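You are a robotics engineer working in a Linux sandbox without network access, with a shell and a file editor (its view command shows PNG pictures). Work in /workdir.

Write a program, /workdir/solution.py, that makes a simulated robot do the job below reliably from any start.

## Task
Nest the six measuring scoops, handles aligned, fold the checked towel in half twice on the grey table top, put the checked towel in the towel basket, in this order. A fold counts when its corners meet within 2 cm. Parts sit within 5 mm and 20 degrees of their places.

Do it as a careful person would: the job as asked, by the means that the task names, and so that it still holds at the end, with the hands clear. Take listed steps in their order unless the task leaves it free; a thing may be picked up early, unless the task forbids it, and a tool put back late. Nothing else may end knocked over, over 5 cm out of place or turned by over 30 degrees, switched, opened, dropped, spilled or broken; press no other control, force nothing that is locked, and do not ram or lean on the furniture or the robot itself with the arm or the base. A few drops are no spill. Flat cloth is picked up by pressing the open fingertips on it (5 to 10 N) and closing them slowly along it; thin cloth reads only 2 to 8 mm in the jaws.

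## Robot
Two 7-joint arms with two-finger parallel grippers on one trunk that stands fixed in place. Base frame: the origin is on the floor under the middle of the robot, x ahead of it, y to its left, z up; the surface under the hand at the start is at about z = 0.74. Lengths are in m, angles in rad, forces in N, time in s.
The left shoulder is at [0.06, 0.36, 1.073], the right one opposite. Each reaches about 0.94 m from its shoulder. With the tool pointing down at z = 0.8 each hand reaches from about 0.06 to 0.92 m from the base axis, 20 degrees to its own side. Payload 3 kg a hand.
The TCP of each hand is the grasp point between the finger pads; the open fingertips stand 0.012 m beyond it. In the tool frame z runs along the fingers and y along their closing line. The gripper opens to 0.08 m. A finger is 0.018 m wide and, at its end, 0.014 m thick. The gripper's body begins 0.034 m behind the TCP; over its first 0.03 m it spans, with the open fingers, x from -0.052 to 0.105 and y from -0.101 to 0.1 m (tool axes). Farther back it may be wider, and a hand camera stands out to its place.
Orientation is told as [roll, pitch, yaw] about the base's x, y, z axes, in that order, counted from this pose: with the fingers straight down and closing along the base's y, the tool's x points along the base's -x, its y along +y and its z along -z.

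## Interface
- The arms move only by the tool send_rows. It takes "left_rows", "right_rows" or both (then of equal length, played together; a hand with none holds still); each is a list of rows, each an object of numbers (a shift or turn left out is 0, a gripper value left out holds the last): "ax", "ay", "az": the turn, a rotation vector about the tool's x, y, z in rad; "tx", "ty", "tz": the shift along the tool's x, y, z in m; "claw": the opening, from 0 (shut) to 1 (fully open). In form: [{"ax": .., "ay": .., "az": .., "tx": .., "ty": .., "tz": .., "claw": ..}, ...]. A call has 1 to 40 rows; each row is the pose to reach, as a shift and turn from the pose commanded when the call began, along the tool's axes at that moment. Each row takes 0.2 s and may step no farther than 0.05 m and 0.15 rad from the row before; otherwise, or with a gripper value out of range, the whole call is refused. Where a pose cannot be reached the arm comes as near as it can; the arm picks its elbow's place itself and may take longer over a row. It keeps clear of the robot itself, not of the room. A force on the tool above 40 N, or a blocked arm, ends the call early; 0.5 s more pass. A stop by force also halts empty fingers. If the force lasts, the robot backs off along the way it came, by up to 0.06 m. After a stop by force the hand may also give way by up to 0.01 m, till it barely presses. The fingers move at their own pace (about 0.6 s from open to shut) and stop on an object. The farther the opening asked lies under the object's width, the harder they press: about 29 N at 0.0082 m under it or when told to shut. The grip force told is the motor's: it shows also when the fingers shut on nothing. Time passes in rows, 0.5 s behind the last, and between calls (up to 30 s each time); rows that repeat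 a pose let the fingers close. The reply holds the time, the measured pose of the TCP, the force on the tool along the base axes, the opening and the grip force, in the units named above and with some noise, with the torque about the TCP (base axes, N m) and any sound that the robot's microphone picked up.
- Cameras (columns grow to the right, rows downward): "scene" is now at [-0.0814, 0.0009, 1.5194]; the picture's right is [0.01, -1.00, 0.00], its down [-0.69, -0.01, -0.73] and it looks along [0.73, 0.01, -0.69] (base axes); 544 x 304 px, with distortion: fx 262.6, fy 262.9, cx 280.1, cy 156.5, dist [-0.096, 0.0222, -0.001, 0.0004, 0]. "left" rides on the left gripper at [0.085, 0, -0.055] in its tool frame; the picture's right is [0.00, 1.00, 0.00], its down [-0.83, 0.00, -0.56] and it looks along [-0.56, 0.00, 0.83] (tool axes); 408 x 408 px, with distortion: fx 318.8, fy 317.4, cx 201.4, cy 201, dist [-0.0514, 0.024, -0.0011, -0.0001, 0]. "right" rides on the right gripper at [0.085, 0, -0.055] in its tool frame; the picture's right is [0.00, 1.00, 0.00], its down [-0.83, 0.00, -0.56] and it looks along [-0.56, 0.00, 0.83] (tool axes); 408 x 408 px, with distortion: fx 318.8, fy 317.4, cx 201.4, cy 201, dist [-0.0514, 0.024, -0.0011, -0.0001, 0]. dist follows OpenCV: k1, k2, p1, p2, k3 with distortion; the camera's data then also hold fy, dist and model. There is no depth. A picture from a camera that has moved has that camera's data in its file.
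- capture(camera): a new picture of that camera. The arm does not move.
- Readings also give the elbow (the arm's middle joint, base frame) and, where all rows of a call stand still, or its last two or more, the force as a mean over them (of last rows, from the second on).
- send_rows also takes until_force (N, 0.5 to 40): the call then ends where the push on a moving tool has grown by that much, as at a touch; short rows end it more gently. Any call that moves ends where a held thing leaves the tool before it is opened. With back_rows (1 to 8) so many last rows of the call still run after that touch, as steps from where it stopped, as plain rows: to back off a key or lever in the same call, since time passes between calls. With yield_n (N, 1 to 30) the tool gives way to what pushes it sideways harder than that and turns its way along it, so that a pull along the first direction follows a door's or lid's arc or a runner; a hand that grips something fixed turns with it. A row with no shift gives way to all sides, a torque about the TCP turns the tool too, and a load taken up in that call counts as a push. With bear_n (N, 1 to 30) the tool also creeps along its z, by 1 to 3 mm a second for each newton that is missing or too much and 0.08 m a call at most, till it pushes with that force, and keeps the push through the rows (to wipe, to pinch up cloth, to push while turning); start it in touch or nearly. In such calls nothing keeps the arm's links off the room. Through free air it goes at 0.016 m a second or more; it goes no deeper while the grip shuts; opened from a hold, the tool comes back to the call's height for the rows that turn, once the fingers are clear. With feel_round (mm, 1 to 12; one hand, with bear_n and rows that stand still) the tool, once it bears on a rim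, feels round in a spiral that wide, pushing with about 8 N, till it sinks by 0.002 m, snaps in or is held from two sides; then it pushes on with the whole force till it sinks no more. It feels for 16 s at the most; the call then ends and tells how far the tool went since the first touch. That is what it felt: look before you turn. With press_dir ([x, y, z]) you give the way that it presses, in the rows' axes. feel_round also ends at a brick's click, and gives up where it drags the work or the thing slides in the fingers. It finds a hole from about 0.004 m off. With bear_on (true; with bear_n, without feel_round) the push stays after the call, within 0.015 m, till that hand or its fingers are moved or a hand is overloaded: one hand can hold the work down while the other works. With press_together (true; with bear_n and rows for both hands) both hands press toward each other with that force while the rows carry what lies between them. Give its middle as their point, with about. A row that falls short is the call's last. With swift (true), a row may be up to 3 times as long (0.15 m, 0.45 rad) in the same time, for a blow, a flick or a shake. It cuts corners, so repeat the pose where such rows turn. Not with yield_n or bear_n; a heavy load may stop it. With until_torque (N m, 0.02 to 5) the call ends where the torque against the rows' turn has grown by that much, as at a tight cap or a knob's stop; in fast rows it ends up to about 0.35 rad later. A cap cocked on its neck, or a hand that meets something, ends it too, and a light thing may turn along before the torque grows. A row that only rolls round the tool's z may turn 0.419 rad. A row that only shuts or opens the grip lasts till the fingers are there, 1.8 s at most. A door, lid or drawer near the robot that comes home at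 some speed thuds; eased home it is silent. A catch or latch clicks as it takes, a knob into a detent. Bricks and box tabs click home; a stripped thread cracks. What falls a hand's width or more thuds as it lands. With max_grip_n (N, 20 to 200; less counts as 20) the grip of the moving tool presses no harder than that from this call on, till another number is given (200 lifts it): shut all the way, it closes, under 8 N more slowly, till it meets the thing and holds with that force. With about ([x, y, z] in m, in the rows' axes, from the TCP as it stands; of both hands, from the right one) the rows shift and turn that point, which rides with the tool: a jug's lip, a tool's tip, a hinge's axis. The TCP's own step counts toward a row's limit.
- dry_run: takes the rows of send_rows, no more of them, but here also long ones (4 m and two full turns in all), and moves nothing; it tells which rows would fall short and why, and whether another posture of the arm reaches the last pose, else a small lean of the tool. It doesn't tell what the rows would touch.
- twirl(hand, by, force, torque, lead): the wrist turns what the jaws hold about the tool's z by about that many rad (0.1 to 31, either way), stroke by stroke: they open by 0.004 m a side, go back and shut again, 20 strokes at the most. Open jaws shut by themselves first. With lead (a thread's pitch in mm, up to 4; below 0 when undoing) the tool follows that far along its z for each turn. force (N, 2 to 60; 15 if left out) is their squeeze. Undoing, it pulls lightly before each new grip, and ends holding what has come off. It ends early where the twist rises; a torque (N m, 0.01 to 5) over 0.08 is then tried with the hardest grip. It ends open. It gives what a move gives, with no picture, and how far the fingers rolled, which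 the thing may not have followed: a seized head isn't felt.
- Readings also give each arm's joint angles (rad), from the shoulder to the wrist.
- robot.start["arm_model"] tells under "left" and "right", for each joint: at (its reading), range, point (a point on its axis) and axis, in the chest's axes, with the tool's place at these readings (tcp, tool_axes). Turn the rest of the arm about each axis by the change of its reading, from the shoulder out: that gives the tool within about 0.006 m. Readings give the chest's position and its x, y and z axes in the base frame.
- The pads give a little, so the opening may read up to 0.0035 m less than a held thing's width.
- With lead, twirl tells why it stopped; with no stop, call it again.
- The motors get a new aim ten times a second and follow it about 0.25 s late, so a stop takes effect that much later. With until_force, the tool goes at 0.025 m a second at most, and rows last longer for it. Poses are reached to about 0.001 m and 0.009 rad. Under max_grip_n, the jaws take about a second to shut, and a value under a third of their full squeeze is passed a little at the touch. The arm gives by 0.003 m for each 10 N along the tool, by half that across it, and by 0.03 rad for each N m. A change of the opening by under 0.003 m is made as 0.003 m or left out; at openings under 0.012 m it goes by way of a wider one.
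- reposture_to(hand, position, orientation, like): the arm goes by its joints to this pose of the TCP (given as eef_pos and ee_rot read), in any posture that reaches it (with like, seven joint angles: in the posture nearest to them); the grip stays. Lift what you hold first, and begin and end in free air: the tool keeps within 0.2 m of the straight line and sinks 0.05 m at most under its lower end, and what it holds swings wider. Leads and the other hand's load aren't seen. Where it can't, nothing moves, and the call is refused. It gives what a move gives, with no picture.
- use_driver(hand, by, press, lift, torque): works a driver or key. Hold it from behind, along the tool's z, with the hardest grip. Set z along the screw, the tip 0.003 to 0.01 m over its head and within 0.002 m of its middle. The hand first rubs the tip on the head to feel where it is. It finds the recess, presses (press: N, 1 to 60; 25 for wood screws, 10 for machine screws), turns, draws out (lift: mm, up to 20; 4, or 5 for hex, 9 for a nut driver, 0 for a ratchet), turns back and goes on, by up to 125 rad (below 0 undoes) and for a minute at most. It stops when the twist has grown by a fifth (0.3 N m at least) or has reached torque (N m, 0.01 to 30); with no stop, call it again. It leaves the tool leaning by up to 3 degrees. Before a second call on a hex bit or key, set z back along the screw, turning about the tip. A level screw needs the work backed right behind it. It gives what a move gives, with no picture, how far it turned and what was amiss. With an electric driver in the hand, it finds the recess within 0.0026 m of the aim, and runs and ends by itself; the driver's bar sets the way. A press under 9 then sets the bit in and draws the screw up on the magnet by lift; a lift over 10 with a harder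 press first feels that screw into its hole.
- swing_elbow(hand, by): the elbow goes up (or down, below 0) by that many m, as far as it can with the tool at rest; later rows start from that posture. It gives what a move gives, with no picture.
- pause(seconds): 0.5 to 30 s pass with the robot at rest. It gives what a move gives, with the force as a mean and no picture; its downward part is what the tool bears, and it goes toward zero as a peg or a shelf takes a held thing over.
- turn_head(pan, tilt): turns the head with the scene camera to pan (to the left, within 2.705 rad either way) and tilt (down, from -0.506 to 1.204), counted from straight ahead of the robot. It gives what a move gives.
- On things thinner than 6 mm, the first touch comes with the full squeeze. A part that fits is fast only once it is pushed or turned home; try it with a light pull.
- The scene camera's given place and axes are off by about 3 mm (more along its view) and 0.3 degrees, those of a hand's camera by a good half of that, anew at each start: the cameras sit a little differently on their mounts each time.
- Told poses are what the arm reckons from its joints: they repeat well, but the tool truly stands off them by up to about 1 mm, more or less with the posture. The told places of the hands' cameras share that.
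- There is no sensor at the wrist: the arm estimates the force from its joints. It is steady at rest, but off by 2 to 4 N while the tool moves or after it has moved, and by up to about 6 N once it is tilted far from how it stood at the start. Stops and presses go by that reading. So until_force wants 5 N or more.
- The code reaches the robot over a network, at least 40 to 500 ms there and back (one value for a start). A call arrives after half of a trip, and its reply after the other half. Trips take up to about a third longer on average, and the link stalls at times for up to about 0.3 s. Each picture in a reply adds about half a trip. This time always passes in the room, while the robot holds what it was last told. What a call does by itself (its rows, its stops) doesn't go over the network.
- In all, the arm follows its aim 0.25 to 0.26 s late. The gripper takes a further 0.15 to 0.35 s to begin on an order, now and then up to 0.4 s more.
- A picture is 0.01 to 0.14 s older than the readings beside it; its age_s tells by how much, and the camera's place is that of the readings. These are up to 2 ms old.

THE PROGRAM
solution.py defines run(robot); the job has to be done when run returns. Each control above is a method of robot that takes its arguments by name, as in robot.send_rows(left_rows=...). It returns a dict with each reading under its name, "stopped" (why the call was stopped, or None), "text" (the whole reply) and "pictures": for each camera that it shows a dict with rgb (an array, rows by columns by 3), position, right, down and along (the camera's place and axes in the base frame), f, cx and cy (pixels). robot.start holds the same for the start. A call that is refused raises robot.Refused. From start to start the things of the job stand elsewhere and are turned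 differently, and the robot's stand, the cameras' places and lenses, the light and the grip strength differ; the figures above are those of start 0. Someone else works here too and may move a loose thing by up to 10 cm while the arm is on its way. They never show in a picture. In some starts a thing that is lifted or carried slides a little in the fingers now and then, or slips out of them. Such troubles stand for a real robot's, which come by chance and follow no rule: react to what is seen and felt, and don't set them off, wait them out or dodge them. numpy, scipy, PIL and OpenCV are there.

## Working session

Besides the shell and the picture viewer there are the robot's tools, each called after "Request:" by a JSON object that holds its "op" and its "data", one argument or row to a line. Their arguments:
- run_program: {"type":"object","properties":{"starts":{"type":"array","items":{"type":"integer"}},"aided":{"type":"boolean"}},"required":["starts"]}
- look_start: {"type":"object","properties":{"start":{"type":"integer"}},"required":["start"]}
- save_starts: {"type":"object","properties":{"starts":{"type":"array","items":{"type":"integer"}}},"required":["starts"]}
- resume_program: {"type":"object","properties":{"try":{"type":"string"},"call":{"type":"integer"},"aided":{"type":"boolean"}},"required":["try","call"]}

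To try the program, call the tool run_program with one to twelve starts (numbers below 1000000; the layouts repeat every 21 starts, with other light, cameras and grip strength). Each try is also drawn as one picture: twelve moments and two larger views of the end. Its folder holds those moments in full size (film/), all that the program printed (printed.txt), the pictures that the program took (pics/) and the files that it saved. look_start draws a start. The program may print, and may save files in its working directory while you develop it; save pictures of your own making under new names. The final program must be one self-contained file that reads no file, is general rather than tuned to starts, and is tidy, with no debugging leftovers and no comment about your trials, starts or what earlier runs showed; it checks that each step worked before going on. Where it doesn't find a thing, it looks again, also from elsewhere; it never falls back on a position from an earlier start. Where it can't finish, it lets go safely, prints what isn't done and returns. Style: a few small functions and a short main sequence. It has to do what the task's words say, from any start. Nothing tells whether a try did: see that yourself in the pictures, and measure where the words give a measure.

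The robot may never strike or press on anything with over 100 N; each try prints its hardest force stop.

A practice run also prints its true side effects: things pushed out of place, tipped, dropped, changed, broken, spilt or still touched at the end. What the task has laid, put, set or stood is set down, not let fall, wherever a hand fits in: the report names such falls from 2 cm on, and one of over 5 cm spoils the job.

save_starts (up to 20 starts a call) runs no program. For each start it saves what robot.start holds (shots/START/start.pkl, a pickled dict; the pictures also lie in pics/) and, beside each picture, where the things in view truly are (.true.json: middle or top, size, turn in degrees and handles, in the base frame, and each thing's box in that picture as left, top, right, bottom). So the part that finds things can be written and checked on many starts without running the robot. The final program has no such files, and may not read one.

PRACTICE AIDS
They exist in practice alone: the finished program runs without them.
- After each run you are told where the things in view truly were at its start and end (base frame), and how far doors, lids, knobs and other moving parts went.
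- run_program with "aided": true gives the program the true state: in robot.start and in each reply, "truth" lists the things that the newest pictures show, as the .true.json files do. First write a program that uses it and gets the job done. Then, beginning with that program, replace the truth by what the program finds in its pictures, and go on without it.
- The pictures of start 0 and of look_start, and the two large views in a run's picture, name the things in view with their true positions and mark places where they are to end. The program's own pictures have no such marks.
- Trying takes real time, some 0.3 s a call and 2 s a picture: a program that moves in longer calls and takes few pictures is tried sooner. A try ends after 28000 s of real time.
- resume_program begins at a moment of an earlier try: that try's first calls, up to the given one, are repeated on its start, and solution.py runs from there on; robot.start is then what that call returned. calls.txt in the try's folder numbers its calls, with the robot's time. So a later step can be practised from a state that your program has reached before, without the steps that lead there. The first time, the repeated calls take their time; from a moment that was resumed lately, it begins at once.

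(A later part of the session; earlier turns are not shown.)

```bash
cd /workdir; ls; ls src dev; wc -l src/*; cat dev/mk.sh; cat src/a_rig.py
```

```text
__pycache__
dev
pics
runs
shots
solution.py
src
start0
dev:
build.py
c1.py
cam.py
e1.py
e10.py
e11.py
e12.py
e13.py
e14.py
e15.py
e16.py
e17.py
e18.py
e19.py
e2.py
e20.py
e21.py
e22.py
e23.py
e24.py
e25.py
e26.py
e27.py
e28.py
e29.py
e3.py
e30.py
e31.py
e4.py
e5.py
e6.py
e7.py
e8.py
e9.py
el.py
ev.py
g1.py
g2.py
g3.py
ik.py
k1.py
left_a.png
lib0.py
lib1.py
lib2.py
lib3.py
list.py
logs.sh
m.png
m2.png
mk.sh
mock.py
mont.py
om.py
pk.py
pk2.py
pm.py
right_a.png
scenes_a.png
scenes_b.png
show.sh
t1.py
t2.py
t3.py
tl.py
wrap.py
x1.py
x2.py
x3.py
x4.py
x5.py
x6.py
x7.py
x8.py
xc.py

src:
a_rig.py
b_see.py
c_act.py
  195 src/a_rig.py
  213 src/b_see.py
  529 src/c_act.py
  937 total
#!/bin/bash
# mk.sh [extra files]: builds the development solution.py
cd /workdir; cat src/a_rig.py src/b_see.py src/c_act.py "$@" dev/wrap.py > solution.py; python3 -m py_compile solution.py && python3 -m pyflakes solution.py 2>/dev/null
"""Nest the six measuring scoops, fold the checked towel twice and lay it in its basket.

Places are told in the table's frame: the origin lies on the top's front edge, x runs into the
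table, y to the left and z up. A pose is [x, y, z, yaw, ahead, left]: the TCP, its turn about the
upright, and how far the fingers lean toward +x and +y. The four corners of a rectangle are listed
near left, near right, far right, far left.
"""
from collections import namedtuple
from contextlib import suppress
from itertools import product

import cv2
import numpy as np
from scipy import ndimage, optimize
from scipy.spatial.transform import Rotation

HANDS = ("left", "right")
SIDE = {"left": 1, "right": -1}
TABLE_Z = 0.74
LEFT_SHOULDER = np.array([0.06, 0.36])
FULL_OPENING = 0.08
FINGERTIP = 0.012
CAMERA = np.array([0.085, 0.0, -0.055])
FINGERS_DOWN = np.diag([-1.0, 1.0, -1.0])
PIXEL = 0.001

Scoop = namedtuple("Scoop", "name hues chroma radius handle_end")
SCOOPS = [
    Scoop("teal", (150, 195), 0.08, 0.044, 0.089),
    Scoop("orange", (9, 33), 0.12, 0.039, 0.087),
    Scoop("yellow", (36, 65), 0.12, 0.0335, 0.0845),
    Scoop("purple", (250, 310), 0.045, 0.0285, 0.0825),
    Scoop("red", (-20, 9), 0.10, 0.023, 0.080),
    Scoop("blue", (200, 240), 0.055, 0.018, 0.078),
]
HANDLE_WIDTH = 0.0175
CUP_HEIGHT = 0.05
CUP_POINTS = 90
TAPER = 0.05
RIM_Z = 0.0535
NEST_STEP = 0.0037
PINCH_OPENING = 0.02
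RELEASE_GAP = 0.016

TOWEL_SIDES = {1: (0.156, 0.423), 2: (0.16, 0.211)}
Fold = namedtuple("Fold", "draw_x draw_z far_x fall skew")
FIRST_FOLD = Fold(-0.074, 0.058, 0.193, 0.034, 0.004)
SECOND_FOLD = Fold(-0.148, 0.11, 0.206, 0.03, -0.002)
FOLD_ARC = ((1.45, 0.85), (1.05, 0.93), (0.55, 0.74))
LAY_LEAN = -0.35
LAY_Z = 0.032
BASKET_RIM_Z = 0.04


class Trouble(Exception):
    """A step did not go as planned."""


def expect(condition, otherwise):
    if not condition:
        raise Trouble(otherwise)


# ---------------------------------------------------------------- geometry

def heading(angle):
    return np.array([np.cos(angle), np.sin(angle)])


def azimuth(vector):
    return np.arctan2(vector[1], vector[0])


def wrapped(angle, middle=0.0):
    return (angle - middle + np.pi) % (2 * np.pi) + middle - np.pi


def turned(points, angle):
    return np.asarray(points) @ np.array([heading(angle), heading(angle + np.pi / 2)])


def distance(a, b):
    return np.linalg.norm(np.subtract(a, b), axis=-1)


def pose(xy, z, yaw, ahead=0.0, left=0.0):
    return np.array([*xy, z, yaw, ahead, left])


def shifted(tool, x=0.0, y=0.0, z=0.0):
    return tool + [x, y, z, 0, 0, 0]


def tool_axes(tool):
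    rotation = Rotation.from_rotvec([tool[5], -tool[4], 0]) * Rotation.from_euler("z", tool[3])
    return rotation.as_matrix() @ FINGERS_DOWN


def placing(point, tool):
    """The pose that brings this point of the tool, instead of the TCP, to the given place."""
    return shifted(tool, *(-tool_axes(tool) @ point))


def overhead(xy, height, yaw, lean):
    """The pose that holds the hand's camera over a place, leaning it toward straight down."""
    return placing(CAMERA, pose(xy, height, yaw, *(-lean * heading(yaw))))


# ---------------------------------------------------------------- the robot

class Rig:
    """The robot, moved and read in the table's frame."""

    def __init__(self, robot):
        self.robot, self.state = robot, robot.start
        self.origin = np.array([0.0, 0.0, TABLE_Z])
        self.grey = {}
        self.camera_error = {hand: np.zeros(3) for hand in HANDS}

    def pose(self, hand):
        place = self.state[hand + "_eef_pos"] - self.origin
        turn = Rotation.from_euler("xyz", self.state[hand + "_ee_rot"]).as_matrix()
        ahead, left = -turn[:2, 2] / np.sinc(np.arccos(min(turn[2, 2], 1.0)) / np.pi)
        yaw = azimuth(Rotation.from_rotvec([-left, ahead, 0]).apply(turn[:, 0]))
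        return np.array([*place, wrapped(yaw, -SIDE[hand]), ahead, left])

    def width(self, hand):
        return self.state[hand + "_grip_width"]

    def within_reach(self, xy):
        """The nearest place that the left hand reaches with ease."""
        shoulder = LEFT_SHOULDER - self.origin[:2]
        return shoulder + (xy - shoulder) * min(1.0, 0.74 / distance(xy, shoulder))

    def command(self, control, **arguments):
        try:
            self.state = getattr(self.robot, control)(**arguments)
        except self.robot.Refused as refusal:
            raise Trouble(refusal) from None

    def row(self, hand, tool, opening):
        now = self.pose(hand)
        back = tool_axes(now).T
        turn = Rotation.from_matrix(back @ tool_axes(tool)).as_rotvec()
        row = dict(zip(("tx", "ty", "tz", "ax", "ay", "az"), [*back @ (tool - now)[:3], *turn]))
        if opening is not None:
            row["claw"] = opening / FULL_OPENING
        return {key: float(value) for key, value in row.items()}

    def play(self, paths, openings, **options):
        """Play poses row by row. Tells whether an until_force call ended at a touch."""
        for first in range(0, len(openings), 40):
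            part = slice(first, first + 40)
            rows = {hand + "_rows": [self.row(hand, *row) for row in zip(path[part], openings[part])]
                    for hand, path in paths.items()}
            self.command("send_rows", **rows, **options)
            if self.state["stopped"]:
                expect("until_force" in options, self.state["stopped"])
                return True
            free = slice(2 if "bear_n" in options else 3)
            for hand, path in paths.items():
                expect(distance(self.pose(hand)[free], path[part][-1][free]) < 0.01,
                       f"the {hand} hand cannot reach its place")
        return False

    def move(self, goals, step=0.04, opening=None, **options):
        """Move the hands together, in straight lines through their lists of poses."""
        stops = np.array([[self.pose(hand), *poses] for hand, poses in goals.items()])
        legs = []
        for start, end in zip(stops.swapaxes(0, 1), stops.swapaxes(0, 1)[1:]):
            rows = max(distance(start[:, :3], end[:, :3]).max() / step,
                       distance(start[:, 3:], end[:, 3:]).max() / 0.13)
            legs.extend(np.linspace(start, end, int(rows) + 2)[1:])
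        paths = dict(zip(goals, np.swapaxes(legs, 0, 1)))
        return self.play(paths, [opening] * len(legs), **options)

    def stay(self, hands, openings, **options):
        self.play({hand: [self.pose(hand)] * len(openings) for hand in hands}, openings, **options)

    def rise(self, hands, by, **options):
        self.move({hand: [shifted(self.pose(hand), z=by)] for hand in hands}, 0.02, **options)

    def raise_elbow(self, hand):
        """Bring the elbow up over the arm, so that it does not swing out toward a wall."""
        self.command("swing_elbow", hand=hand, by=0.3)

    def look(self, hand):
        view = View(self.robot.capture(camera=hand)["pictures"][hand], self.origin)
        view.place -= tool_axes(self.pose(hand)) @ self.camera_error[hand]
        if hand not in self.grey:
            self.grey[hand] = view.table_grey()
        view.rgb /= self.grey[hand]
        return view
```

```bash
cd /workdir; cat src/b_see.py
```

```text
# ---------------------------------------------------------------- seeing

def greenness(rgb):
    return np.log(rgb) @ np.float32([-0.5, 1, -0.5])


def warmth(rgb):
    return np.log(rgb) @ np.float32([1, 0, -1])


def likeness(rgb, scoops):
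    """From 0 to 1: how strongly each pixel shows the colour of one of these scoops."""
    chroma = rgb @ np.exp(2j * np.pi / 3 * np.arange(3)) / rgb.sum(axis=-1)
    total = np.zeros(chroma.shape)
    for scoop in scoops:
        low, high = np.radians(scoop.hues)
        inside = wrapped(np.angle(chroma), low + np.pi) < high
        total += inside * np.clip(np.abs(chroma) / scoop.chroma - 0.5, 0, 1)
    return ndimage.grey_closing(total, 4)


def morph(mask, operation, size):
    kernel = cv2.getStructuringElement(cv2.MORPH_ELLIPSE, (int(size / PIXEL) | 1,) * 2)
    return cv2.morphologyEx(mask.astype(np.uint8), operation, kernel) > 0


def largest(mask):
    labels, count = ndimage.label(mask)
    return labels == np.bincount(labels[mask], minlength=2)[1:].argmax() + 1 if count else mask


def grid(middle, reach, z):
    """The points of a level patch, PIXEL apart."""
    axes = [np.arange(m - r, m + r, PIXEL) for m, r in zip(middle, np.broadcast_to(reach, 2))]
    return np.stack(np.broadcast_arrays(axes[0][:, None], axes[1], z), axis=-1)


class View:
    """A picture with its camera's place in the table's frame."""

    def __init__(self, picture, origin):
        self.picture = picture
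        self.place = picture["position"] - origin
        self.axes = np.array([picture[key] for key in ("right", "down", "along")])
        self.rgb = cv2.GaussianBlur(np.float32(picture["rgb"]), (0, 0), 0.8) + 4

    def pixels(self, points):
        """The columns and the rows at which the picture shows these points."""
        picture = self.picture
        x, y, z = np.moveaxis((points - self.place) @ self.axes.T, -1, 0)
        x, y = (np.clip(v / np.maximum(z, 1e-3), -1, 1) for v in (x, y))
        k1, k2, p1, p2, k3 = picture["dist"]
        r2 = x * x + y * y
        scale = 1 + r2 * (k1 + r2 * (k2 + r2 * k3))
        u = picture["cx"] + picture["f"] * (x * scale + 2 * p1 * x * y + p2 * (r2 + 2 * x * x))
        v = picture["cy"] + picture["fy"] * (y * scale + p1 * (r2 + 2 * y * y) + 2 * p2 * x * y)
        return u, v

    def sample(self, image, points, outside=0.0):
        return ndimage.map_coordinates(image, self.pixels(points)[::-1], order=1, cval=outside)

    def table_grey(self):
        """The colour of the grey top, which is the commonest colour in the upper picture."""
        rgb = cv2.blur(self.rgb, (5, 5))[:len(self.rgb) * 2 // 3].reshape(-1, 3)
        green = greenness(rgb)
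        counts, bounds = np.histogram(green, np.arange(-0.3, 0.3, 0.003))
        commonest = bounds[ndimage.gaussian_filter1d(counts, 1.5).argmax()] + 0.0015
        rgb = rgb[np.abs(green - commonest) < 0.008]
        return np.median(rgb / rgb[:, 1:2], axis=0)


def front_edge(view):
    """The x of the longest sharp step in colour across the picture, leaving green things out."""
    points = grid(view.place[:2] - [0.1, 0], (0.12, 0.3), 0.0)[:, ::3]
    steps = 0
    for image in (np.log(view.rgb[..., 1]), 2 * warmth(view.rgb)):
        image = ndimage.median_filter(view.sample(image, points), (13, 3))
        steps = np.hypot(steps, ndimage.gaussian_filter(image, (2, 1), order=(1, 0)))
    green = morph(view.sample(greenness(view.rgb), points) > 0.07, cv2.MORPH_DILATE, 0.005)
    scores = np.where(green, 0, steps / (steps + 0.03)).mean(axis=1)
    return points[scores.argmax(), 0, 0] if scores.max() > 0.3 else None


def cloth_points(view, points):
    """Those of the points that the towel covers: its green stripes with the gaps filled."""
    green, warm, light = (view.sample(image, points)
                          for image in (greenness(view.rgb), warmth(view.rgb), view.rgb[..., 1]))
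    green = np.where((warm > -0.35) & (warm < 0.42), green, 0)
    checks = morph(green > 0.2, cv2.MORPH_OPEN, 0.005)
    green *= np.minimum(1, light / (0.65 * ndimage.maximum_filter(light, 65) + 1))
    stripes = morph(ndimage.uniform_filter(green, 3) > 0.058, cv2.MORPH_OPEN, 0.005)
    stripes = ndimage.binary_propagation(checks, mask=stripes & morph(checks, cv2.MORPH_DILATE, 0.062))
    return points[largest(morph(stripes, cv2.MORPH_CLOSE, 0.045))][:, :2]


def corner(cloth, outward):
    """The cloth's corner that lies outermost along both of the two outward axes."""
    spread = cloth @ np.transpose(outward)
    tip = np.median(spread[np.argsort(spread.sum(axis=1))[-60:]], axis=0)
    close = spread[distance(spread, tip) < 0.025]
    return np.percentile(close, 99, axis=0) @ np.asarray(outward)


def corners_of(cloth, ahead):
    """The cloth's four corners, as seen along that one of its axes which is nearest to ahead."""
    angle = np.radians(cv2.minAreaRect(np.float32(cloth))[2])
    angle += np.round((ahead - angle) / (np.pi / 2)) * np.pi / 2
    return np.array([corner(cloth, turned(np.diag(signs), angle))
                     for signs in ((-1, 1), (-1, -1), (1, -1), (1, 1))])


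def scoop_guess(view, pile, z=RIM_Z):
    """The rough [x, y, z, heading of the handle] of a scoop with those nested in it, or None."""
    scoop, colour = pile[0], likeness(view.rgb, pile)
    points = grid((0.24, 0.28), (0.26, 0.41), z)
    patch = morph(view.sample(colour, points) > 0.7, cv2.MORPH_CLOSE, 0.007)
    depth = ndimage.distance_transform_edt(ndimage.binary_fill_holes(patch))
    if not 0.6 < depth.max() * PIXEL / scoop.radius < 1.5:
        return None
    cup = points[depth >= depth.max() - 1].mean(axis=0)
    guesses = [np.array([*cup, angle]) for angle in np.arange(-np.pi, np.pi, 0.05)]
    along = np.linspace(scoop.radius + 0.012, scoop.handle_end - 0.006, 12)
    rays = np.stack(np.broadcast_arrays(along[:, None], [-0.017, -0.005, 0.005, 0.017], 0), axis=-1)
    return max(guesses, key=lambda at: (view.sample(colour, on_scoop(rays, at)) @ [-1, 2, 2, -1]).sum())


def on_scoop(points, at):
    return np.concatenate([turned(points[..., :2], at[3]), points[..., 2:]], axis=-1) + at[:3]


def silhouette(view, scoop, at, wall):
    """Points of a scoop's outline in this view, in its own axes, and the way outward from each."""
    radial = heading(np.linspace(0.6, 2 * np.pi - 0.6, CUP_POINTS)).T
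    along = np.linspace(scoop.radius + 0.004, scoop.handle_end - 0.002, 20)
    top = np.vstack([scoop.radius * radial,
                     *([(x, side * HANDLE_WIDTH / 2) for x in along] for side in (1, -1)),
                     [(scoop.handle_end, y) for y in np.linspace(-0.006, 0.006, 8)]])
    outward = np.vstack([radial, [(0, 1)] * 20, [(0, -1)] * 20, [(1, 0)] * 8])
    eye = turned(view.place[:2] - at[:2], -at[3])
    facing = np.sum((eye - top) * outward, axis=1) > TAPER * (view.place[2] - at[2])
    drop = (facing * np.repeat([wall, 0.003], [CUP_POINTS, 48]))[:, None]
    return np.hstack([top - TAPER * drop * outward, -drop]), np.hstack([outward, 0 * drop])


def scoop_fit(view, pile, guess, held=(), wall=CUP_HEIGHT):
    """Fit a scoop's outline. Gives [x, y, z, heading] and how well its visible part matches."""
    outline, outward = (part[:CUP_POINTS if pile[1:] else None] for part in silhouette(view, pile[0], guess, wall))
    colour = likeness(view.rgb, pile)
    colour[ndimage.binary_dilation(likeness(view.rgb, held) > 0.5, iterations=3)] = np.nan

    def contrast(at, band):
        offsets = np.multiply.outer(np.linspace(-band, band, 8), outward)
        profile = view.sample(colour, on_scoop(outline + offsets, at), np.nan)
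        return profile[:4].mean(axis=0) - profile[4:].mean(axis=0)

    def misfit(at, band):
        return 1.5 * (at[3] - guess[3]) ** 2 - np.nansum(contrast(at, band)) / len(outline)

    at = guess
    for band in (0.008, 0.003, 0.0012):
        simplex = at + np.vstack([np.zeros(4), np.diag([1, 1, 2, 15]) * band / 2])
        at = optimize.minimize(misfit, at, (band,), "Nelder-Mead",
                               options={"initial_simplex": simplex, "xatol": 1e-4, "fatol": 1e-3}).x
    cup = contrast(at, 0.003)[:CUP_POINTS]
    return at, np.nansum(cup) / max(np.isfinite(cup).sum(), 0.35 * CUP_POINTS)


def fallen_pose(views, scoop, near):
    """The cup's middle and the axes of a scoop that may lie any way up: those that best cover its colour."""
    top, sides = CUP_HEIGHT / 2, (-HANDLE_WIDTH / 2, HANDLE_WIDTH / 2)
    cup = [(*(scoop.radius + TAPER * (z - top)) * heading(angle), z)
           for angle in np.arange(20) * np.pi / 10 for z in (-top, top)]
    handle = list(product((scoop.radius, scoop.handle_end), sides, (top - 0.003, top)))
    gains = [np.float32(likeness(view.rgb, [scoop]) + likeness(view.rgb, SCOOPS) - 1)[::2, ::2].copy()
             for view in views]

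    def axes(at):
        return Rotation.from_euler("ZYZ", at[3:]).as_matrix()

    def misfit(at):
        points, total = np.vstack([cup, handle]) @ axes(at).T + at[:3], 0.0
        for view, gain in zip(views, gains):
            cover = np.zeros_like(gain)
            for part in np.split(np.int32(np.column_stack(view.pixels(points)) * 8), [len(cup)]):
                cv2.fillConvexPoly(cover, cv2.convexHull(part), 1, shift=4)
            total -= np.vdot(cover, gain)
        return total

    places = [*zip(near[:2] - 0.06, near[:2] + 0.06), (0.015, 0.11)]
    sectors = product(((-0.3, 2.4), (1.8, 4.5), (3.9, 6.6)), ((0, 1), (1, 2), (2, np.pi)), [(-4, 4)])
    fits = [optimize.differential_evolution(misfit, [*places, *sector], maxiter=100, tol=0.003, polish=False)
            for sector in sectors]
    at = min(fits, key=lambda fit: fit.fun).x
    return at[:3], axes(at)


def handle_heading(view, scoop, at):
    """The way that a scoop's handle sticks out of the nest."""
    ways = heading(np.arange(-np.pi, np.pi, 0.01)).T
    ring = at[:3] + 0.058 * np.c_[ways, np.zeros(len(ways))]
    return azimuth((view.sample(likeness(view.rgb, [scoop]), ring) > 0.8) @ ways)


def towel_in(view):
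    return cloth_points(view, grid((0.22, view.place[1]), (0.29, 0.32), 0.002))


def basket_in(view):
    points = grid((0.26, view.place[1]), (0.25, 0.32), BASKET_RIM_Z)
    tan = view.sample(warmth(view.rgb), points) > 0.45
    return points[largest(morph(tan, cv2.MORPH_OPEN, 0.005))][:, :2]
```

```bash
cd /workdir; cat src/c_act.py
```

```text
# ---------------------------------------------------------------- looking round

def park_left(rig, y):
    here, parked = rig.pose("left"), pose((0.1, y), 0.24, 0.5)
    if distance(here, parked) > 0.03:
        rig.raise_elbow("left")
        rig.move({"left": [shifted(here, z=max(0.0, 0.18 - here[2])), parked]})


def survey(rig, x, y):
    """A picture straight down from high over a place, by the right hand."""
    here = rig.pose("right")
    clear = shifted(here, z=max(0.0, 0.15 - here[2]))
    rig.move({"right": [clear, overhead((x, y), 0.5, np.pi, 0.59)]}, opening=FULL_OPENING)
    return rig.look("right")


def find_table(rig):
    """Put the frame's origin on the table's front edge."""
    rig.move({"left": [pose((0.5, 0.3), 0.3, 0.0)]})
    for x, y in ((0.62, -0.1), (0.55, -0.2), (0.7, -0.3)):
        edge = front_edge(survey(rig, x, y))
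        if edge is not None:
            rig.origin[0] = edge
            return
    raise Trouble("the table's edge is not in sight")


def find_flat(rig, outline_in, y, ahead=0.0):
    """The corners of the towel or of the basket, looked for from over y and then from beside it."""
    for y in (y, y - 0.2, y + 0.2):
        for _ in range(3):
            y = np.clip(y, -0.65, 0.15)
            outline = outline_in(survey(rig, 0.11, y))
            if len(outline) * PIXEL ** 2 < 0.012:
                break
            if np.abs(outline[:, 1] - y).max() < 0.275:
                return corners_of(outline, ahead)
            y = outline[:, 1].mean()
    raise Trouble("it is not in sight")


# ---------------------------------------------------------------- the scoops

def sightings(rig, pile, seen):
    """Rough places of a scoop: where it was last seen, then where one lookout after another shows it."""
    scoop = pile[0]
    for lookout in (None, (0.3, 0.15), (0.3, 0.45), (0.15, 0.0)):
        if lookout:
            rig.move({"left": [pose((0.07, lookout[0]), 0.32, 0.0, left=lookout[1])]})
            view = rig.look("left")
            seen.update({other: scoop_guess(view, [other]) for other in SCOOPS if seen[other] is None})
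            seen[scoop] = scoop_guess(view, pile)
        for _ in range(3):
            if seen[scoop] is not None:
                yield seen[scoop]
    raise Trouble(f"the {scoop.name} scoop is nowhere to be seen")


def find_pile(rig, pile, seen, hover, held=()):
    """Measure a scoop, with those nested in it, from the pose that hover gives for its place."""
    for at in sightings(rig, pile, seen):
        rig.move({"left": [hover(at)]}, 0.03)
        rig.raise_elbow("left")
        view = rig.look("left")
        guess = at if held else scoop_guess(view, pile, at[2])
        found, match = (None, 0) if guess is None else scoop_fit(view, pile, guess, held)
        seen[pile[0]] = found if match > 0.5 else None
        if match > 0.5:
            found[2] = found[2] if found[2] > RIM_Z + 0.02 else RIM_Z
            if distance(found[:2], at[:2]) < 0.015:
                return found, view


def find_nest(rig, count, seen, yaw):
    return find_pile(rig, SCOOPS[:count], seen, lambda at: pose(at[:2], 0.15, yaw))


def calibrate(rig, seen):
    """Measure the largest scoop from opposite sides: half the gap is the error of the camera's place."""
    first, second = (find_nest(rig, 1, seen, yaw)[0] for yaw in (-np.pi / 2, np.pi / 2))
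    error = (second - first)[:3] / 2
    if np.linalg.norm(error) < 0.007:
        rig.camera_error["left"] = error @ tool_axes(rig.pose("left"))


def in_nest(level, nest, aligned):
    return np.array([*nest[:2], RIM_Z + level * NEST_STEP, aligned])


def pinch(scoop, at, grip, above=0.0):
    """The pose that has a scoop's wall between the fingers. grip: its turn from the handle, and a side."""
    yaw = wrapped(at[3] + grip[0])
    outward = grip[1] * heading(yaw + np.pi / 2)
    wall = at[:2] + (scoop.radius - 0.0025) * outward
    return placing([0, 0, FINGERTIP], pose(wall, at[2] - 0.015 + above, yaw, *(-TAPER * outward)))


def room_at(point, seen):
    """How far a point lies from the nearest cup or handle."""
    gaps = []
    for scoop, at in seen.items():
        if at is not None:
            x, y = turned(point - at[:2], -at[3])
            gaps += [np.hypot(x, y) - scoop.radius,
                     np.hypot(x - np.clip(x, 0, scoop.handle_end), y) - HANDLE_WIDTH / 2]
    return min(gaps)


def best_grip(rig, scoop, at, aligned, seen):
    """The grip that is within reach, leaves the outer finger room and turns the wrist least."""
    def cost(grip):
        before, after = wrapped(np.array([at[3], aligned]) + grip[0])
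        finger = at[:2] + (scoop.radius + 0.0145) * grip[1] * heading(before + np.pi / 2)
        return ((before + 0.2) ** 4 + (after - 0.2) ** 4 + 100 * (max(abs(before), abs(after)) > 1.95)
                + finger[0] + 600 * distance(finger, rig.within_reach(finger)) - 3000 * room_at(finger, seen))

    return min(((turn, side) for turn in np.arange(16) * np.pi / 8 for side in (1, -1)), key=cost)


def holds_wall(rig):
    return 0.002 < rig.width("left") < 0.008


def lower(rig, tool, height):
    """Go over a pose at that height and feel down to it. Tells whether nothing was in the way."""
    here = rig.pose("left")
    rig.move({"left": [shifted(place, z=height - place[2]) for place in (here, tool)]}, 0.02)
    rig.move({"left": [tool]}, 0.005, until_force=6)
    return rig.pose("left")[2] < tool[2] + 0.008


def insert(rig, level, grip, aligned, seen):
    """Turn the held scoop, carry it over the nest, line it up by sight and lower it."""
    scoop = SCOOPS[level]

    def over(place):
        return pinch(scoop, in_nest(level, place, aligned), grip, 0.06)

    turn = over(rig.within_reach(seen[scoop][:2]))
    rig.move({"left": [shifted(rig.pose("left"), z=turn[2] - rig.pose("left")[2]), turn]}, 0.02)
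    nest, view = find_pile(rig, SCOOPS[:level], seen, over, [scoop])
    goal = in_nest(level, nest, aligned)
    expected = goal + (shifted(rig.pose("left"), z=0.06) - over(nest))[:4]
    held, match = scoop_fit(view, [scoop], expected)
    expect(match > 0.45 and holds_wall(rig), "it has slipped")
    aim = goal + np.clip((expected - held) * [1, 1, 0, 1], -0.09, 0.09)
    nudges = 0.003 * np.array([(0, 0), (1, 0), (0, 1), (-1, 0), (0, -1)])
    expect(any(lower(rig, shifted(pinch(scoop, aim, grip, RELEASE_GAP), *nudge), turn[2]) for nudge in nudges),
           "it does not go in")


def add_scoop(rig, level, aligned, seen):
    """Pinch a scoop by its wall and put it into the nest; if it will not go in, put it back."""
    scoop = SCOOPS[level]

    def hover(at):
        return pinch(scoop, at, best_grip(rig, scoop, at, aligned, seen), 0.085)

    at, _ = find_pile(rig, [scoop], seen, hover)
    grip = best_grip(rig, scoop, at, aligned, seen)
    try:
        rig.move({"left": [hover(at), pinch(scoop, at, grip, 0.028)]})
        expect(lower(rig, pinch(scoop, at, grip), rig.pose("left")[2]), "the fingers met something")
        rig.stay(["left"], [0.0], max_grip_n=30)
        expect(holds_wall(rig), "it is not in the jaws")
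        insert(rig, level, grip, aligned, seen)
    except Trouble:
        if holds_wall(rig):
            lower(rig, pinch(scoop, at, grip), 0.135)
        raise
    finally:
        rig.stay(["left"], [0.014], max_grip_n=200)
        rig.rise(["left"], 0.04)
        rig.stay(["left"], [PINCH_OPENING])


def turn_handle(rig, at, aligned):
    """Push the handle of a nested scoop round with the side of the fingers."""
    stray = wrapped(at[3] - aligned)
    angles = aligned + np.sign(stray) * np.linspace(abs(stray) + 0.5, 0.275, 12)
    arc = [pose(at[:2] + 0.069 * heading(angle), at[2] + FINGERTIP - 0.005, wrapped(2 * aligned + np.pi) / 2)
           for angle in angles]
    rig.stay(["left"], [0.0])
    if lower(rig, arc[0], 0.11):
        rig.move({"left": [*arc[1:], arc[-2]]}, 0.005)
    rig.rise(["left"], 0.04)
    rig.stay(["left"], [PINCH_OPENING])


def stand_up(rig, scoop, middle, axis, place):
    """Take a tipped scoop across its cup and set it down at a free place, leaning the hand to right it."""
    middle = middle + 0.003 * axis
    opening, clear = min(2 * scoop.radius + 0.012, FULL_OPENING), max(middle[2] + 0.05, 0.125)
    yaw, lean = np.clip(wrapped(azimuth(-axis), -0.8), -3.7, 2.1), min(np.arccos(axis[2]), 1.2)
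    rig.stay(["left"], [opening])
    try:
        lower(rig, pose(middle[:2], middle[2] + 0.005, yaw), clear)
        rig.stay(["left"], [0.0])
        expect(rig.width("left") > scoop.radius, "it is not in the jaws")
        lower(rig, pose(place, 0.02, -2.5, *(-lean * heading(-2.5))), clear)
    finally:
        rig.stay(["left"], [opening] * 3)
        back = placing([0, 0, 0.06], rig.pose("left"))
        rig.move({"left": [back, shifted(back, z=0.07)]}, 0.015)
        rig.stay(["left"], [PINCH_OPENING])


def recover(rig, scoop, seen):
    """Find a lost scoop and measure it from three sides, standing it up until it is upright."""
    place = np.array([0.16, seen[SCOOPS[0]][1] - 0.22])
    for _ in range(4):
        near, views = next(sightings(rig, [scoop], seen)), []
        for yaw in (-1.5, 0.0, 1.5):
            rig.move({"left": [pose(rig.within_reach(near[:2]), 0.19, yaw)]})
            views.append(rig.look("left"))
        rig.raise_elbow("left")
        middle, axes = fallen_pose(views, scoop, near)
        if axes[2, 2] > 0.97:
            seen[scoop] = np.array([*(middle + axes[:, 2] * CUP_HEIGHT / 2), azimuth(axes[:, 0])])
            return
        stand_up(rig, scoop, middle, axes[:, 2], place)
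        seen[scoop] = np.array([*place, RIM_Z, 0.0])
    raise Trouble("it will not stand")


def nest_scoop(rig, level, aligned, seen):
    scoop = SCOOPS[level]
    if seen[scoop] is None:
        recover(rig, scoop, seen)
    if distance(seen[scoop][:3], in_nest(level, seen[SCOOPS[0]], aligned)[:3]) < 0.015:
        turn_handle(rig, seen[scoop], aligned)
    else:
        add_scoop(rig, level, aligned, seen)


def is_nested(rig, level, aligned, seen):
    scoop = SCOOPS[level]
    nest, view = find_nest(rig, level + 1, seen, np.clip(rig.pose("left")[3], -2, 2))
    goal = in_nest(level, nest, handle_heading(view, scoop, in_nest(level, nest, aligned)))
    at, match = scoop_fit(view, [scoop], goal, wall=NEST_STEP)
    inside = match > 0.55 and np.all(np.abs(at - goal)[:3] < [0.01, 0.01, 0.015])
    seen[scoop] = in_nest(level, nest, at[3]) if inside else None
    return inside and abs(wrapped(at[3] - aligned)) < 0.2


def nest_scoops(rig):
    seen = dict.fromkeys(SCOOPS)
    rig.move({"right": [pose((0.0, -0.3), 0.3, np.pi)]})
    rig.stay(["left"], [PINCH_OPENING])
    calibrate(rig, seen)
    aligned = find_nest(rig, 1, seen, 0.0)[0][3]
    for level in range(1, len(SCOOPS)):
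        persist(rig, f"nest the {SCOOPS[level].name} scoop", nest_scoop, is_nested, level, aligned, seen)


# ---------------------------------------------------------------- the towel

class Towel:
    """Where the towel's corners lie, and the y of the lane beside the basket in which it is folded."""

    def __init__(self, rig):
        park_left(rig, 0.3)
        self.rig, self.corners = rig, find_flat(rig, towel_in, -0.05)
        middle = self.corners[:, 1].mean()
        basket = find_flat(rig, basket_in, middle - 0.38)
        self.lane = np.clip(basket[:, 1].max() + 0.267, middle - 0.035, middle + 0.035)

    def find(self):
        park_left(self.rig, self.lane + 0.38)
        self.corners = find_flat(self.rig, towel_in, self.corners[:, 1].mean(), own_heading(self.corners))
        return self.corners

    def has_size(self, folds):
        """Whether it had, when last seen, the size that so many folds leave."""
        sides = np.sort(distance(self.corners, np.roll(self.corners, 1, axis=0)))
        return np.all(np.abs(sides - np.repeat(TOWEL_SIDES[folds], 2)) < 0.025)


def own_heading(corners):
    return azimuth(corners[2] + corners[3] - corners[0] - corners[1])


def slide(rig, corners, goal):
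    """Press on the towel and slide it to goal: a wide one with both hands, a long one by its front."""
    turn = wrapped(own_heading(goal) - own_heading(corners))
    opening, yaw = FULL_OPENING, np.pi - max(turn, 0.0)
    if distance(corners[0], corners[1]) > 0.3:
        opening, yaw = 0.04, own_heading(corners)
        presses = {"left": ([0.69, 0.07, 0.02, 0.22], yaw + 1.3), "right": ([0.07, 0.69, 0.22, 0.02], yaw - 1.3)}
    elif distance(corners[1], corners[2]) > 0.3 and abs(turn) < 0.2:
        presses = {"right": ([0.41, 0.41, 0.09, 0.09], yaw)}
    else:
        presses = {"right": ([0.25] * 4, yaw)}
    starts = {hand: pose(share @ corners, 0.023, yaw) for hand, (share, yaw) in presses.items()}
    rig.move({hand: [shifted(start, z=0.1), start] for hand, start in starts.items()}, opening=opening)
    rig.stay(presses, [opening] * 6, bear_n=7)
    rig.move({hand: [pose(share @ goal, rig.pose(hand)[2], yaw + turn)]
              for hand, (share, yaw) in presses.items()}, 0.008, bear_n=7)
    rig.rise(presses, 0.06)


def bring_to_edge(rig, towel, aim, target, slack):
    """Slide the towel until aim tells of a point at target and a turn of 0. slack: in x and in turn."""
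    for _ in range(6):
        anchor, turn = aim(towel.corners)
        if np.all(np.abs([*(anchor - target), turn]) < [slack[0], 0.02, slack[1]]):
            return towel.corners
        start = towel.corners
        towel.corners = turned(start - anchor, -turn) + target + [0.04 * (abs(turn) > 0.5), 0]
        slide(rig, start, towel.corners)
        towel.find()
    raise Trouble("it will not lie at the table's edge")


def see_corner(rig, hand, near, outward, beyond=-np.inf):
    """A corner of the towel from close by, leaving out what lies before x = beyond."""
    points = grid(near - 0.01 * np.array(outward), 0.065, 0.002)
    cloth = cloth_points(rig.look(hand), points[points[:, 0, 0] > beyond])
    found = corner(cloth, np.diag(outward)) if len(cloth) > 300 else None
    return found if found is not None and distance(found, near) < 0.05 else None


def holds_cloth(rig, hand):
    return 0.0009 < rig.width(hand) < 0.012


def check_cloth(rig, hands):
    for hand in hands:
        expect(holds_cloth(rig, hand), f"it is not in the {hand} hand")


def grip_flap(rig, flaps):
    """Take what sticks out over the table's edge by its faces: one finger rises under it."""
    def finger_at(flap, x, z, opening=FULL_OPENING):
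        return placing([0, np.sign(flap[3]) * opening / 2, FINGERTIP], pose((x, flap[1]), z, *flap[3:]))

    def paths(flap):
        low = max(0.007 - FULL_OPENING * np.sin(flap[4]), -0.03)
        under, edge = max(flap[0] + 0.005, -0.012), -0.004 - 0.008 * abs(np.cos(flap[3]))
        behind = flap[0] - 0.011
        arc = ((0.1, 0.22), (0.23, 0.43), (0.39, 0.62), (0.57, 0.78), (0.78, 0.91), (1.0, 1.0))
        return ([finger_at(flap, behind, 0.03)],
                [finger_at(flap, behind, low), finger_at(flap, under, low)],
                [finger_at(flap, under + a * (edge - under), low + b * (0.004 - low)) for a, b in arc],
                [finger_at(flap, edge, 0.004, max(opening + 0.005, 0.012)) for opening in closing])

    closing = [*np.arange(0.075, 0.014, -0.005), 0.0, 0.0, 0.0, 0.0]
    approach, dive, rise, shut = (dict(zip(flaps, stage)) for stage in zip(*map(paths, flaps.values())))
    rig.move(approach, opening=FULL_OPENING)
    rig.move(dive, 0.015)
    rig.play(rise, [FULL_OPENING] * 6)
    rig.play(shut, closing)
    check_cloth(rig, flaps)
    rig.rise(flaps, 0.025)


def take_near_edge(rig, corners, flaps, watched):
    """Look at the near corners and grip the flaps. Gives how far they lay to the left."""
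    rig.move({hand: [pose((0.008, flap[1]), 0.13, flap[3], 0.0, flap[5])] for hand, flap in flaps.items()},
             opening=FULL_OPENING)
    found = [see_corner(rig, hand, corners[k], (-1, SIDE[hand])) for hand, k in watched.items()]
    expect(all(place is not None for place in found), "it has been moved")
    off = np.mean(found - corners[list(watched.values())], axis=0)
    expect(np.linalg.norm(off) < 0.015, "it has been moved")
    grip_flap(rig, {hand: shifted(flap, y=off[1]) for hand, flap in flaps.items()})
    return off[1]


def fingertips(flaps, x, aside, z, lean=0.0):
    """The poses that hold the flaps taut, with the fingertips at x (one for both, or each its own)."""
    return {hand: placing([0, 0, FINGERTIP], pose((own_x, flap[1] + aside + SIDE[hand] * 0.0015),
                                                  z, flap[3], lean, flap[5]))
            for (hand, flap), own_x in zip(flaps.items(), np.broadcast_to(x, 2))}


def carry(rig, flaps, step, *stops):
    rig.move({hand: [fingertips(flaps, *stop)[hand] for stop in stops] for hand in flaps}, step)
    check_cloth(rig, flaps)


def withdraw(rig, hands):
    rig.rise(hands, 0.05)
    rig.move({hand: [shifted(rig.pose(hand), -0.06 * (rig.pose(hand)[0] > 0.1), SIDE[hand] * 0.03, 0.09)]
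              for hand in hands})


def fold_over(rig, towel, flaps, watched, fold):
    """Lay the near edge on the far one. watched names the near corner that a hand's camera follows."""
    corners = towel.corners
    off = take_near_edge(rig, corners, flaps, watched)
    far = {hand: np.array([fold.far_x, corners[3 - k, 1] + off]) for hand, k in watched.items()}

    def landing():
        xs, ys = np.transpose(list(far.values()))
        return xs - fold.fall, ys.mean() - corners[list(watched.values()), 1].mean() + fold.skew

    x, aside = landing()
    radius = distance(corners[1], corners[2]) / 2 - 0.032
    carry(rig, flaps, 0.02, (fold.draw_x, off, fold.draw_z))
    carry(rig, flaps, 0.015, *((x - back * radius, aside, up * radius) for back, up in FOLD_ARC),
          (x - 0.05, aside, 0.47 * radius))
    for hand, place in far.items():
        found = see_corner(rig, hand, place, (1, SIDE[hand]), x.min() - 0.03)
        far[hand] = place if found is None else found
    x, aside = landing()
    carry(rig, flaps, 0.008, (x - 0.045, aside, 0.45 * radius), (x - 0.018, aside, LAY_Z + 0.11 * radius, LAY_LEAN),
          (x, aside, LAY_Z, LAY_LEAN))
    openings = np.arange(0.012, 0.05, 0.006)
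    rig.play({hand: [fingertips(flaps, x + opening / 2, aside, LAY_Z, LAY_LEAN)[hand] for opening in openings]
              for hand in flaps}, openings)
    towel.corners = np.roll(corners, -1, axis=0)
    withdraw(rig, flaps)


def fold_first(rig, towel):
    def aim(corners):
        return corners[:2].mean(axis=0), azimuth(corners[0] - corners[1]) - np.pi / 2

    expect(distance(*towel.corners[1:3]) > 0.25 < distance(*towel.corners[:2]), "it does not lie open")
    corners = bring_to_edge(rig, towel, aim, (-0.013, towel.lane), (0.003, 0.012))
    flaps = {"left": pose(corners[0] - [0, 0.015], 0, 1.5, 0.36),
             "right": pose(corners[1] + [0, 0.015], 0, -1.5, 0.36)}
    fold_over(rig, towel, flaps, {"left": 0, "right": 1}, FIRST_FOLD)


def fold_second(rig, towel):
    def aim(corners):
        return corners[:2].mean(axis=0), azimuth(corners[2] - corners[1])

    expect(distance(*towel.corners[1:3]) > 0.35, "it no longer lies as a strip")
    middle = np.clip(0.0, towel.lane - 0.08, towel.lane + 0.06)
    corners = bring_to_edge(rig, towel, aim, (-0.016, middle), (0.004, 0.05))
    flaps = {"left": pose((corners[0, 0], corners[1, 1] + 0.141), 0, -np.pi / 2, 0.36, -0.15),
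             "right": pose(corners[1] + [0, 0.014], 0, np.pi / 2, 0.36, 0.15)}
    fold_over(rig, towel, flaps, {"right": 1}, SECOND_FOLD)


def is_folded_once(rig, towel):
    towel.find()
    return towel.has_size(1)


def is_folded_twice(rig, towel):
    towel.find()
    return towel.has_size(2)


def lay_in_basket(rig, towel):
    """Lift the folded towel by its four corners and lay it along the basket's diagonal."""
    slant = -0.4

    def aim(corners):
        return corners[1], wrapped(azimuth(corners[3] - corners[1]) - slant)

    expect(towel.has_size(2) and towel.corners[:, 1].mean() > towel.lane - 0.2, "it has left the top")
    corners = bring_to_edge(rig, towel, aim, (-0.032, towel.lane + 0.06), (0.006, 0.1))
    basket = find_flat(rig, basket_in, towel.lane - 0.39)
    rig.move({"right": [pose((0.008, corners[1, 1]), 0.2, np.pi / 2 + slant)]})
    grip_flap(rig, {"right": pose(corners[1] - [0, 0.013], 0, np.pi / 2 + slant, *(0.9 * heading(slant)))})
    length = distance(corners[1], corners[3]) - 0.028
    rig.move({"right": [pose(corners[1] + 0.06 * heading(slant), length + 0.07, np.pi / 2 + slant)]}, 0.02)
    check_cloth(rig, ["right"])
    angle = own_heading(basket) - 0.645
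    end, along = basket.mean(axis=0) - 0.085 * heading(angle), heading(angle)

    def at(back, z, lean=0.2 * along):
        return pose(end + back * along, z, np.pi / 2 + angle, *lean)

    rig.move({"right": [at(length - 0.02, length + 0.07, (0.2, 0))]}, 0.02)
    rig.stay(["right"], [None] * 4)
    check_cloth(rig, ["right"])
    rig.move({"right": [at(length - 0.02, length, (0.2, 0)), at(0.42 * length + 0.02, 0.62 * length),
                        at(0.02, 0.074), at(0.0, 0.03)]}, 0.015)
    rig.move({"right": [at(-0.015, 0.03)]}, 0.003, opening=0.044)
    towel.corners = basket
    rig.move({"right": [at(-0.015, 0.08)]}, 0.008)


def is_in_basket(rig, towel):
    basket = np.float32(find_flat(rig, basket_in, towel.lane - 0.39))
    return all(cv2.pointPolygonTest(basket, place.tolist(), False) > 0 for place in towel.find())


# ---------------------------------------------------------------- the job

def let_go(rig):
    """Lower what the shut hands still hold onto the top, open them and lift them clear."""
    shut = {hand: rig.pose(hand) for hand in HANDS if rig.width(hand) < 0.012}
    if not shut:
        return
    try:
        if any(holds_cloth(rig, hand) and tool[2] > 0.04 for hand, tool in shut.items()):
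            rig.move({hand: [pose((max(tool[0], 0.08), tool[1]), z, tool[3], 0.0, tool[5]) for z in (tool[2], 0.065)]
                      for hand, tool in shut.items()}, 0.02)
    finally:
        rig.stay(shut, [0.05])
    withdraw(rig, shut)


def persist(rig, task, attempt, has_worked, *arguments):
    """Attempt a task until it is seen to have worked."""
    for _ in range(4):
        try:
            attempt(rig, *arguments)
        except Trouble as trouble:
            print(f"Trying to {task}: {trouble}.")
            let_go(rig)
        if has_worked(rig, *arguments):
            return
    raise Trouble(f"could not {task}")


def run(robot):
    rig = Rig(robot)
    to_do = ["nest the scoops", "fold the towel twice", "put the towel in its basket"]
    try:
        find_table(rig)
        nest_scoops(rig)
        to_do.pop(0)
        towel = Towel(rig)
        persist(rig, "fold the towel once", fold_first, is_folded_once, towel)
        persist(rig, "fold the towel again", fold_second, is_folded_twice, towel)
        to_do.pop(0)
        persist(rig, "lay the towel in its basket", lay_in_basket, is_in_basket, towel)
    except Trouble as trouble:
        print(f"Not done: {', '.join(to_do)} ({trouble}).")
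        with suppress(Trouble):
            let_go(rig)
```

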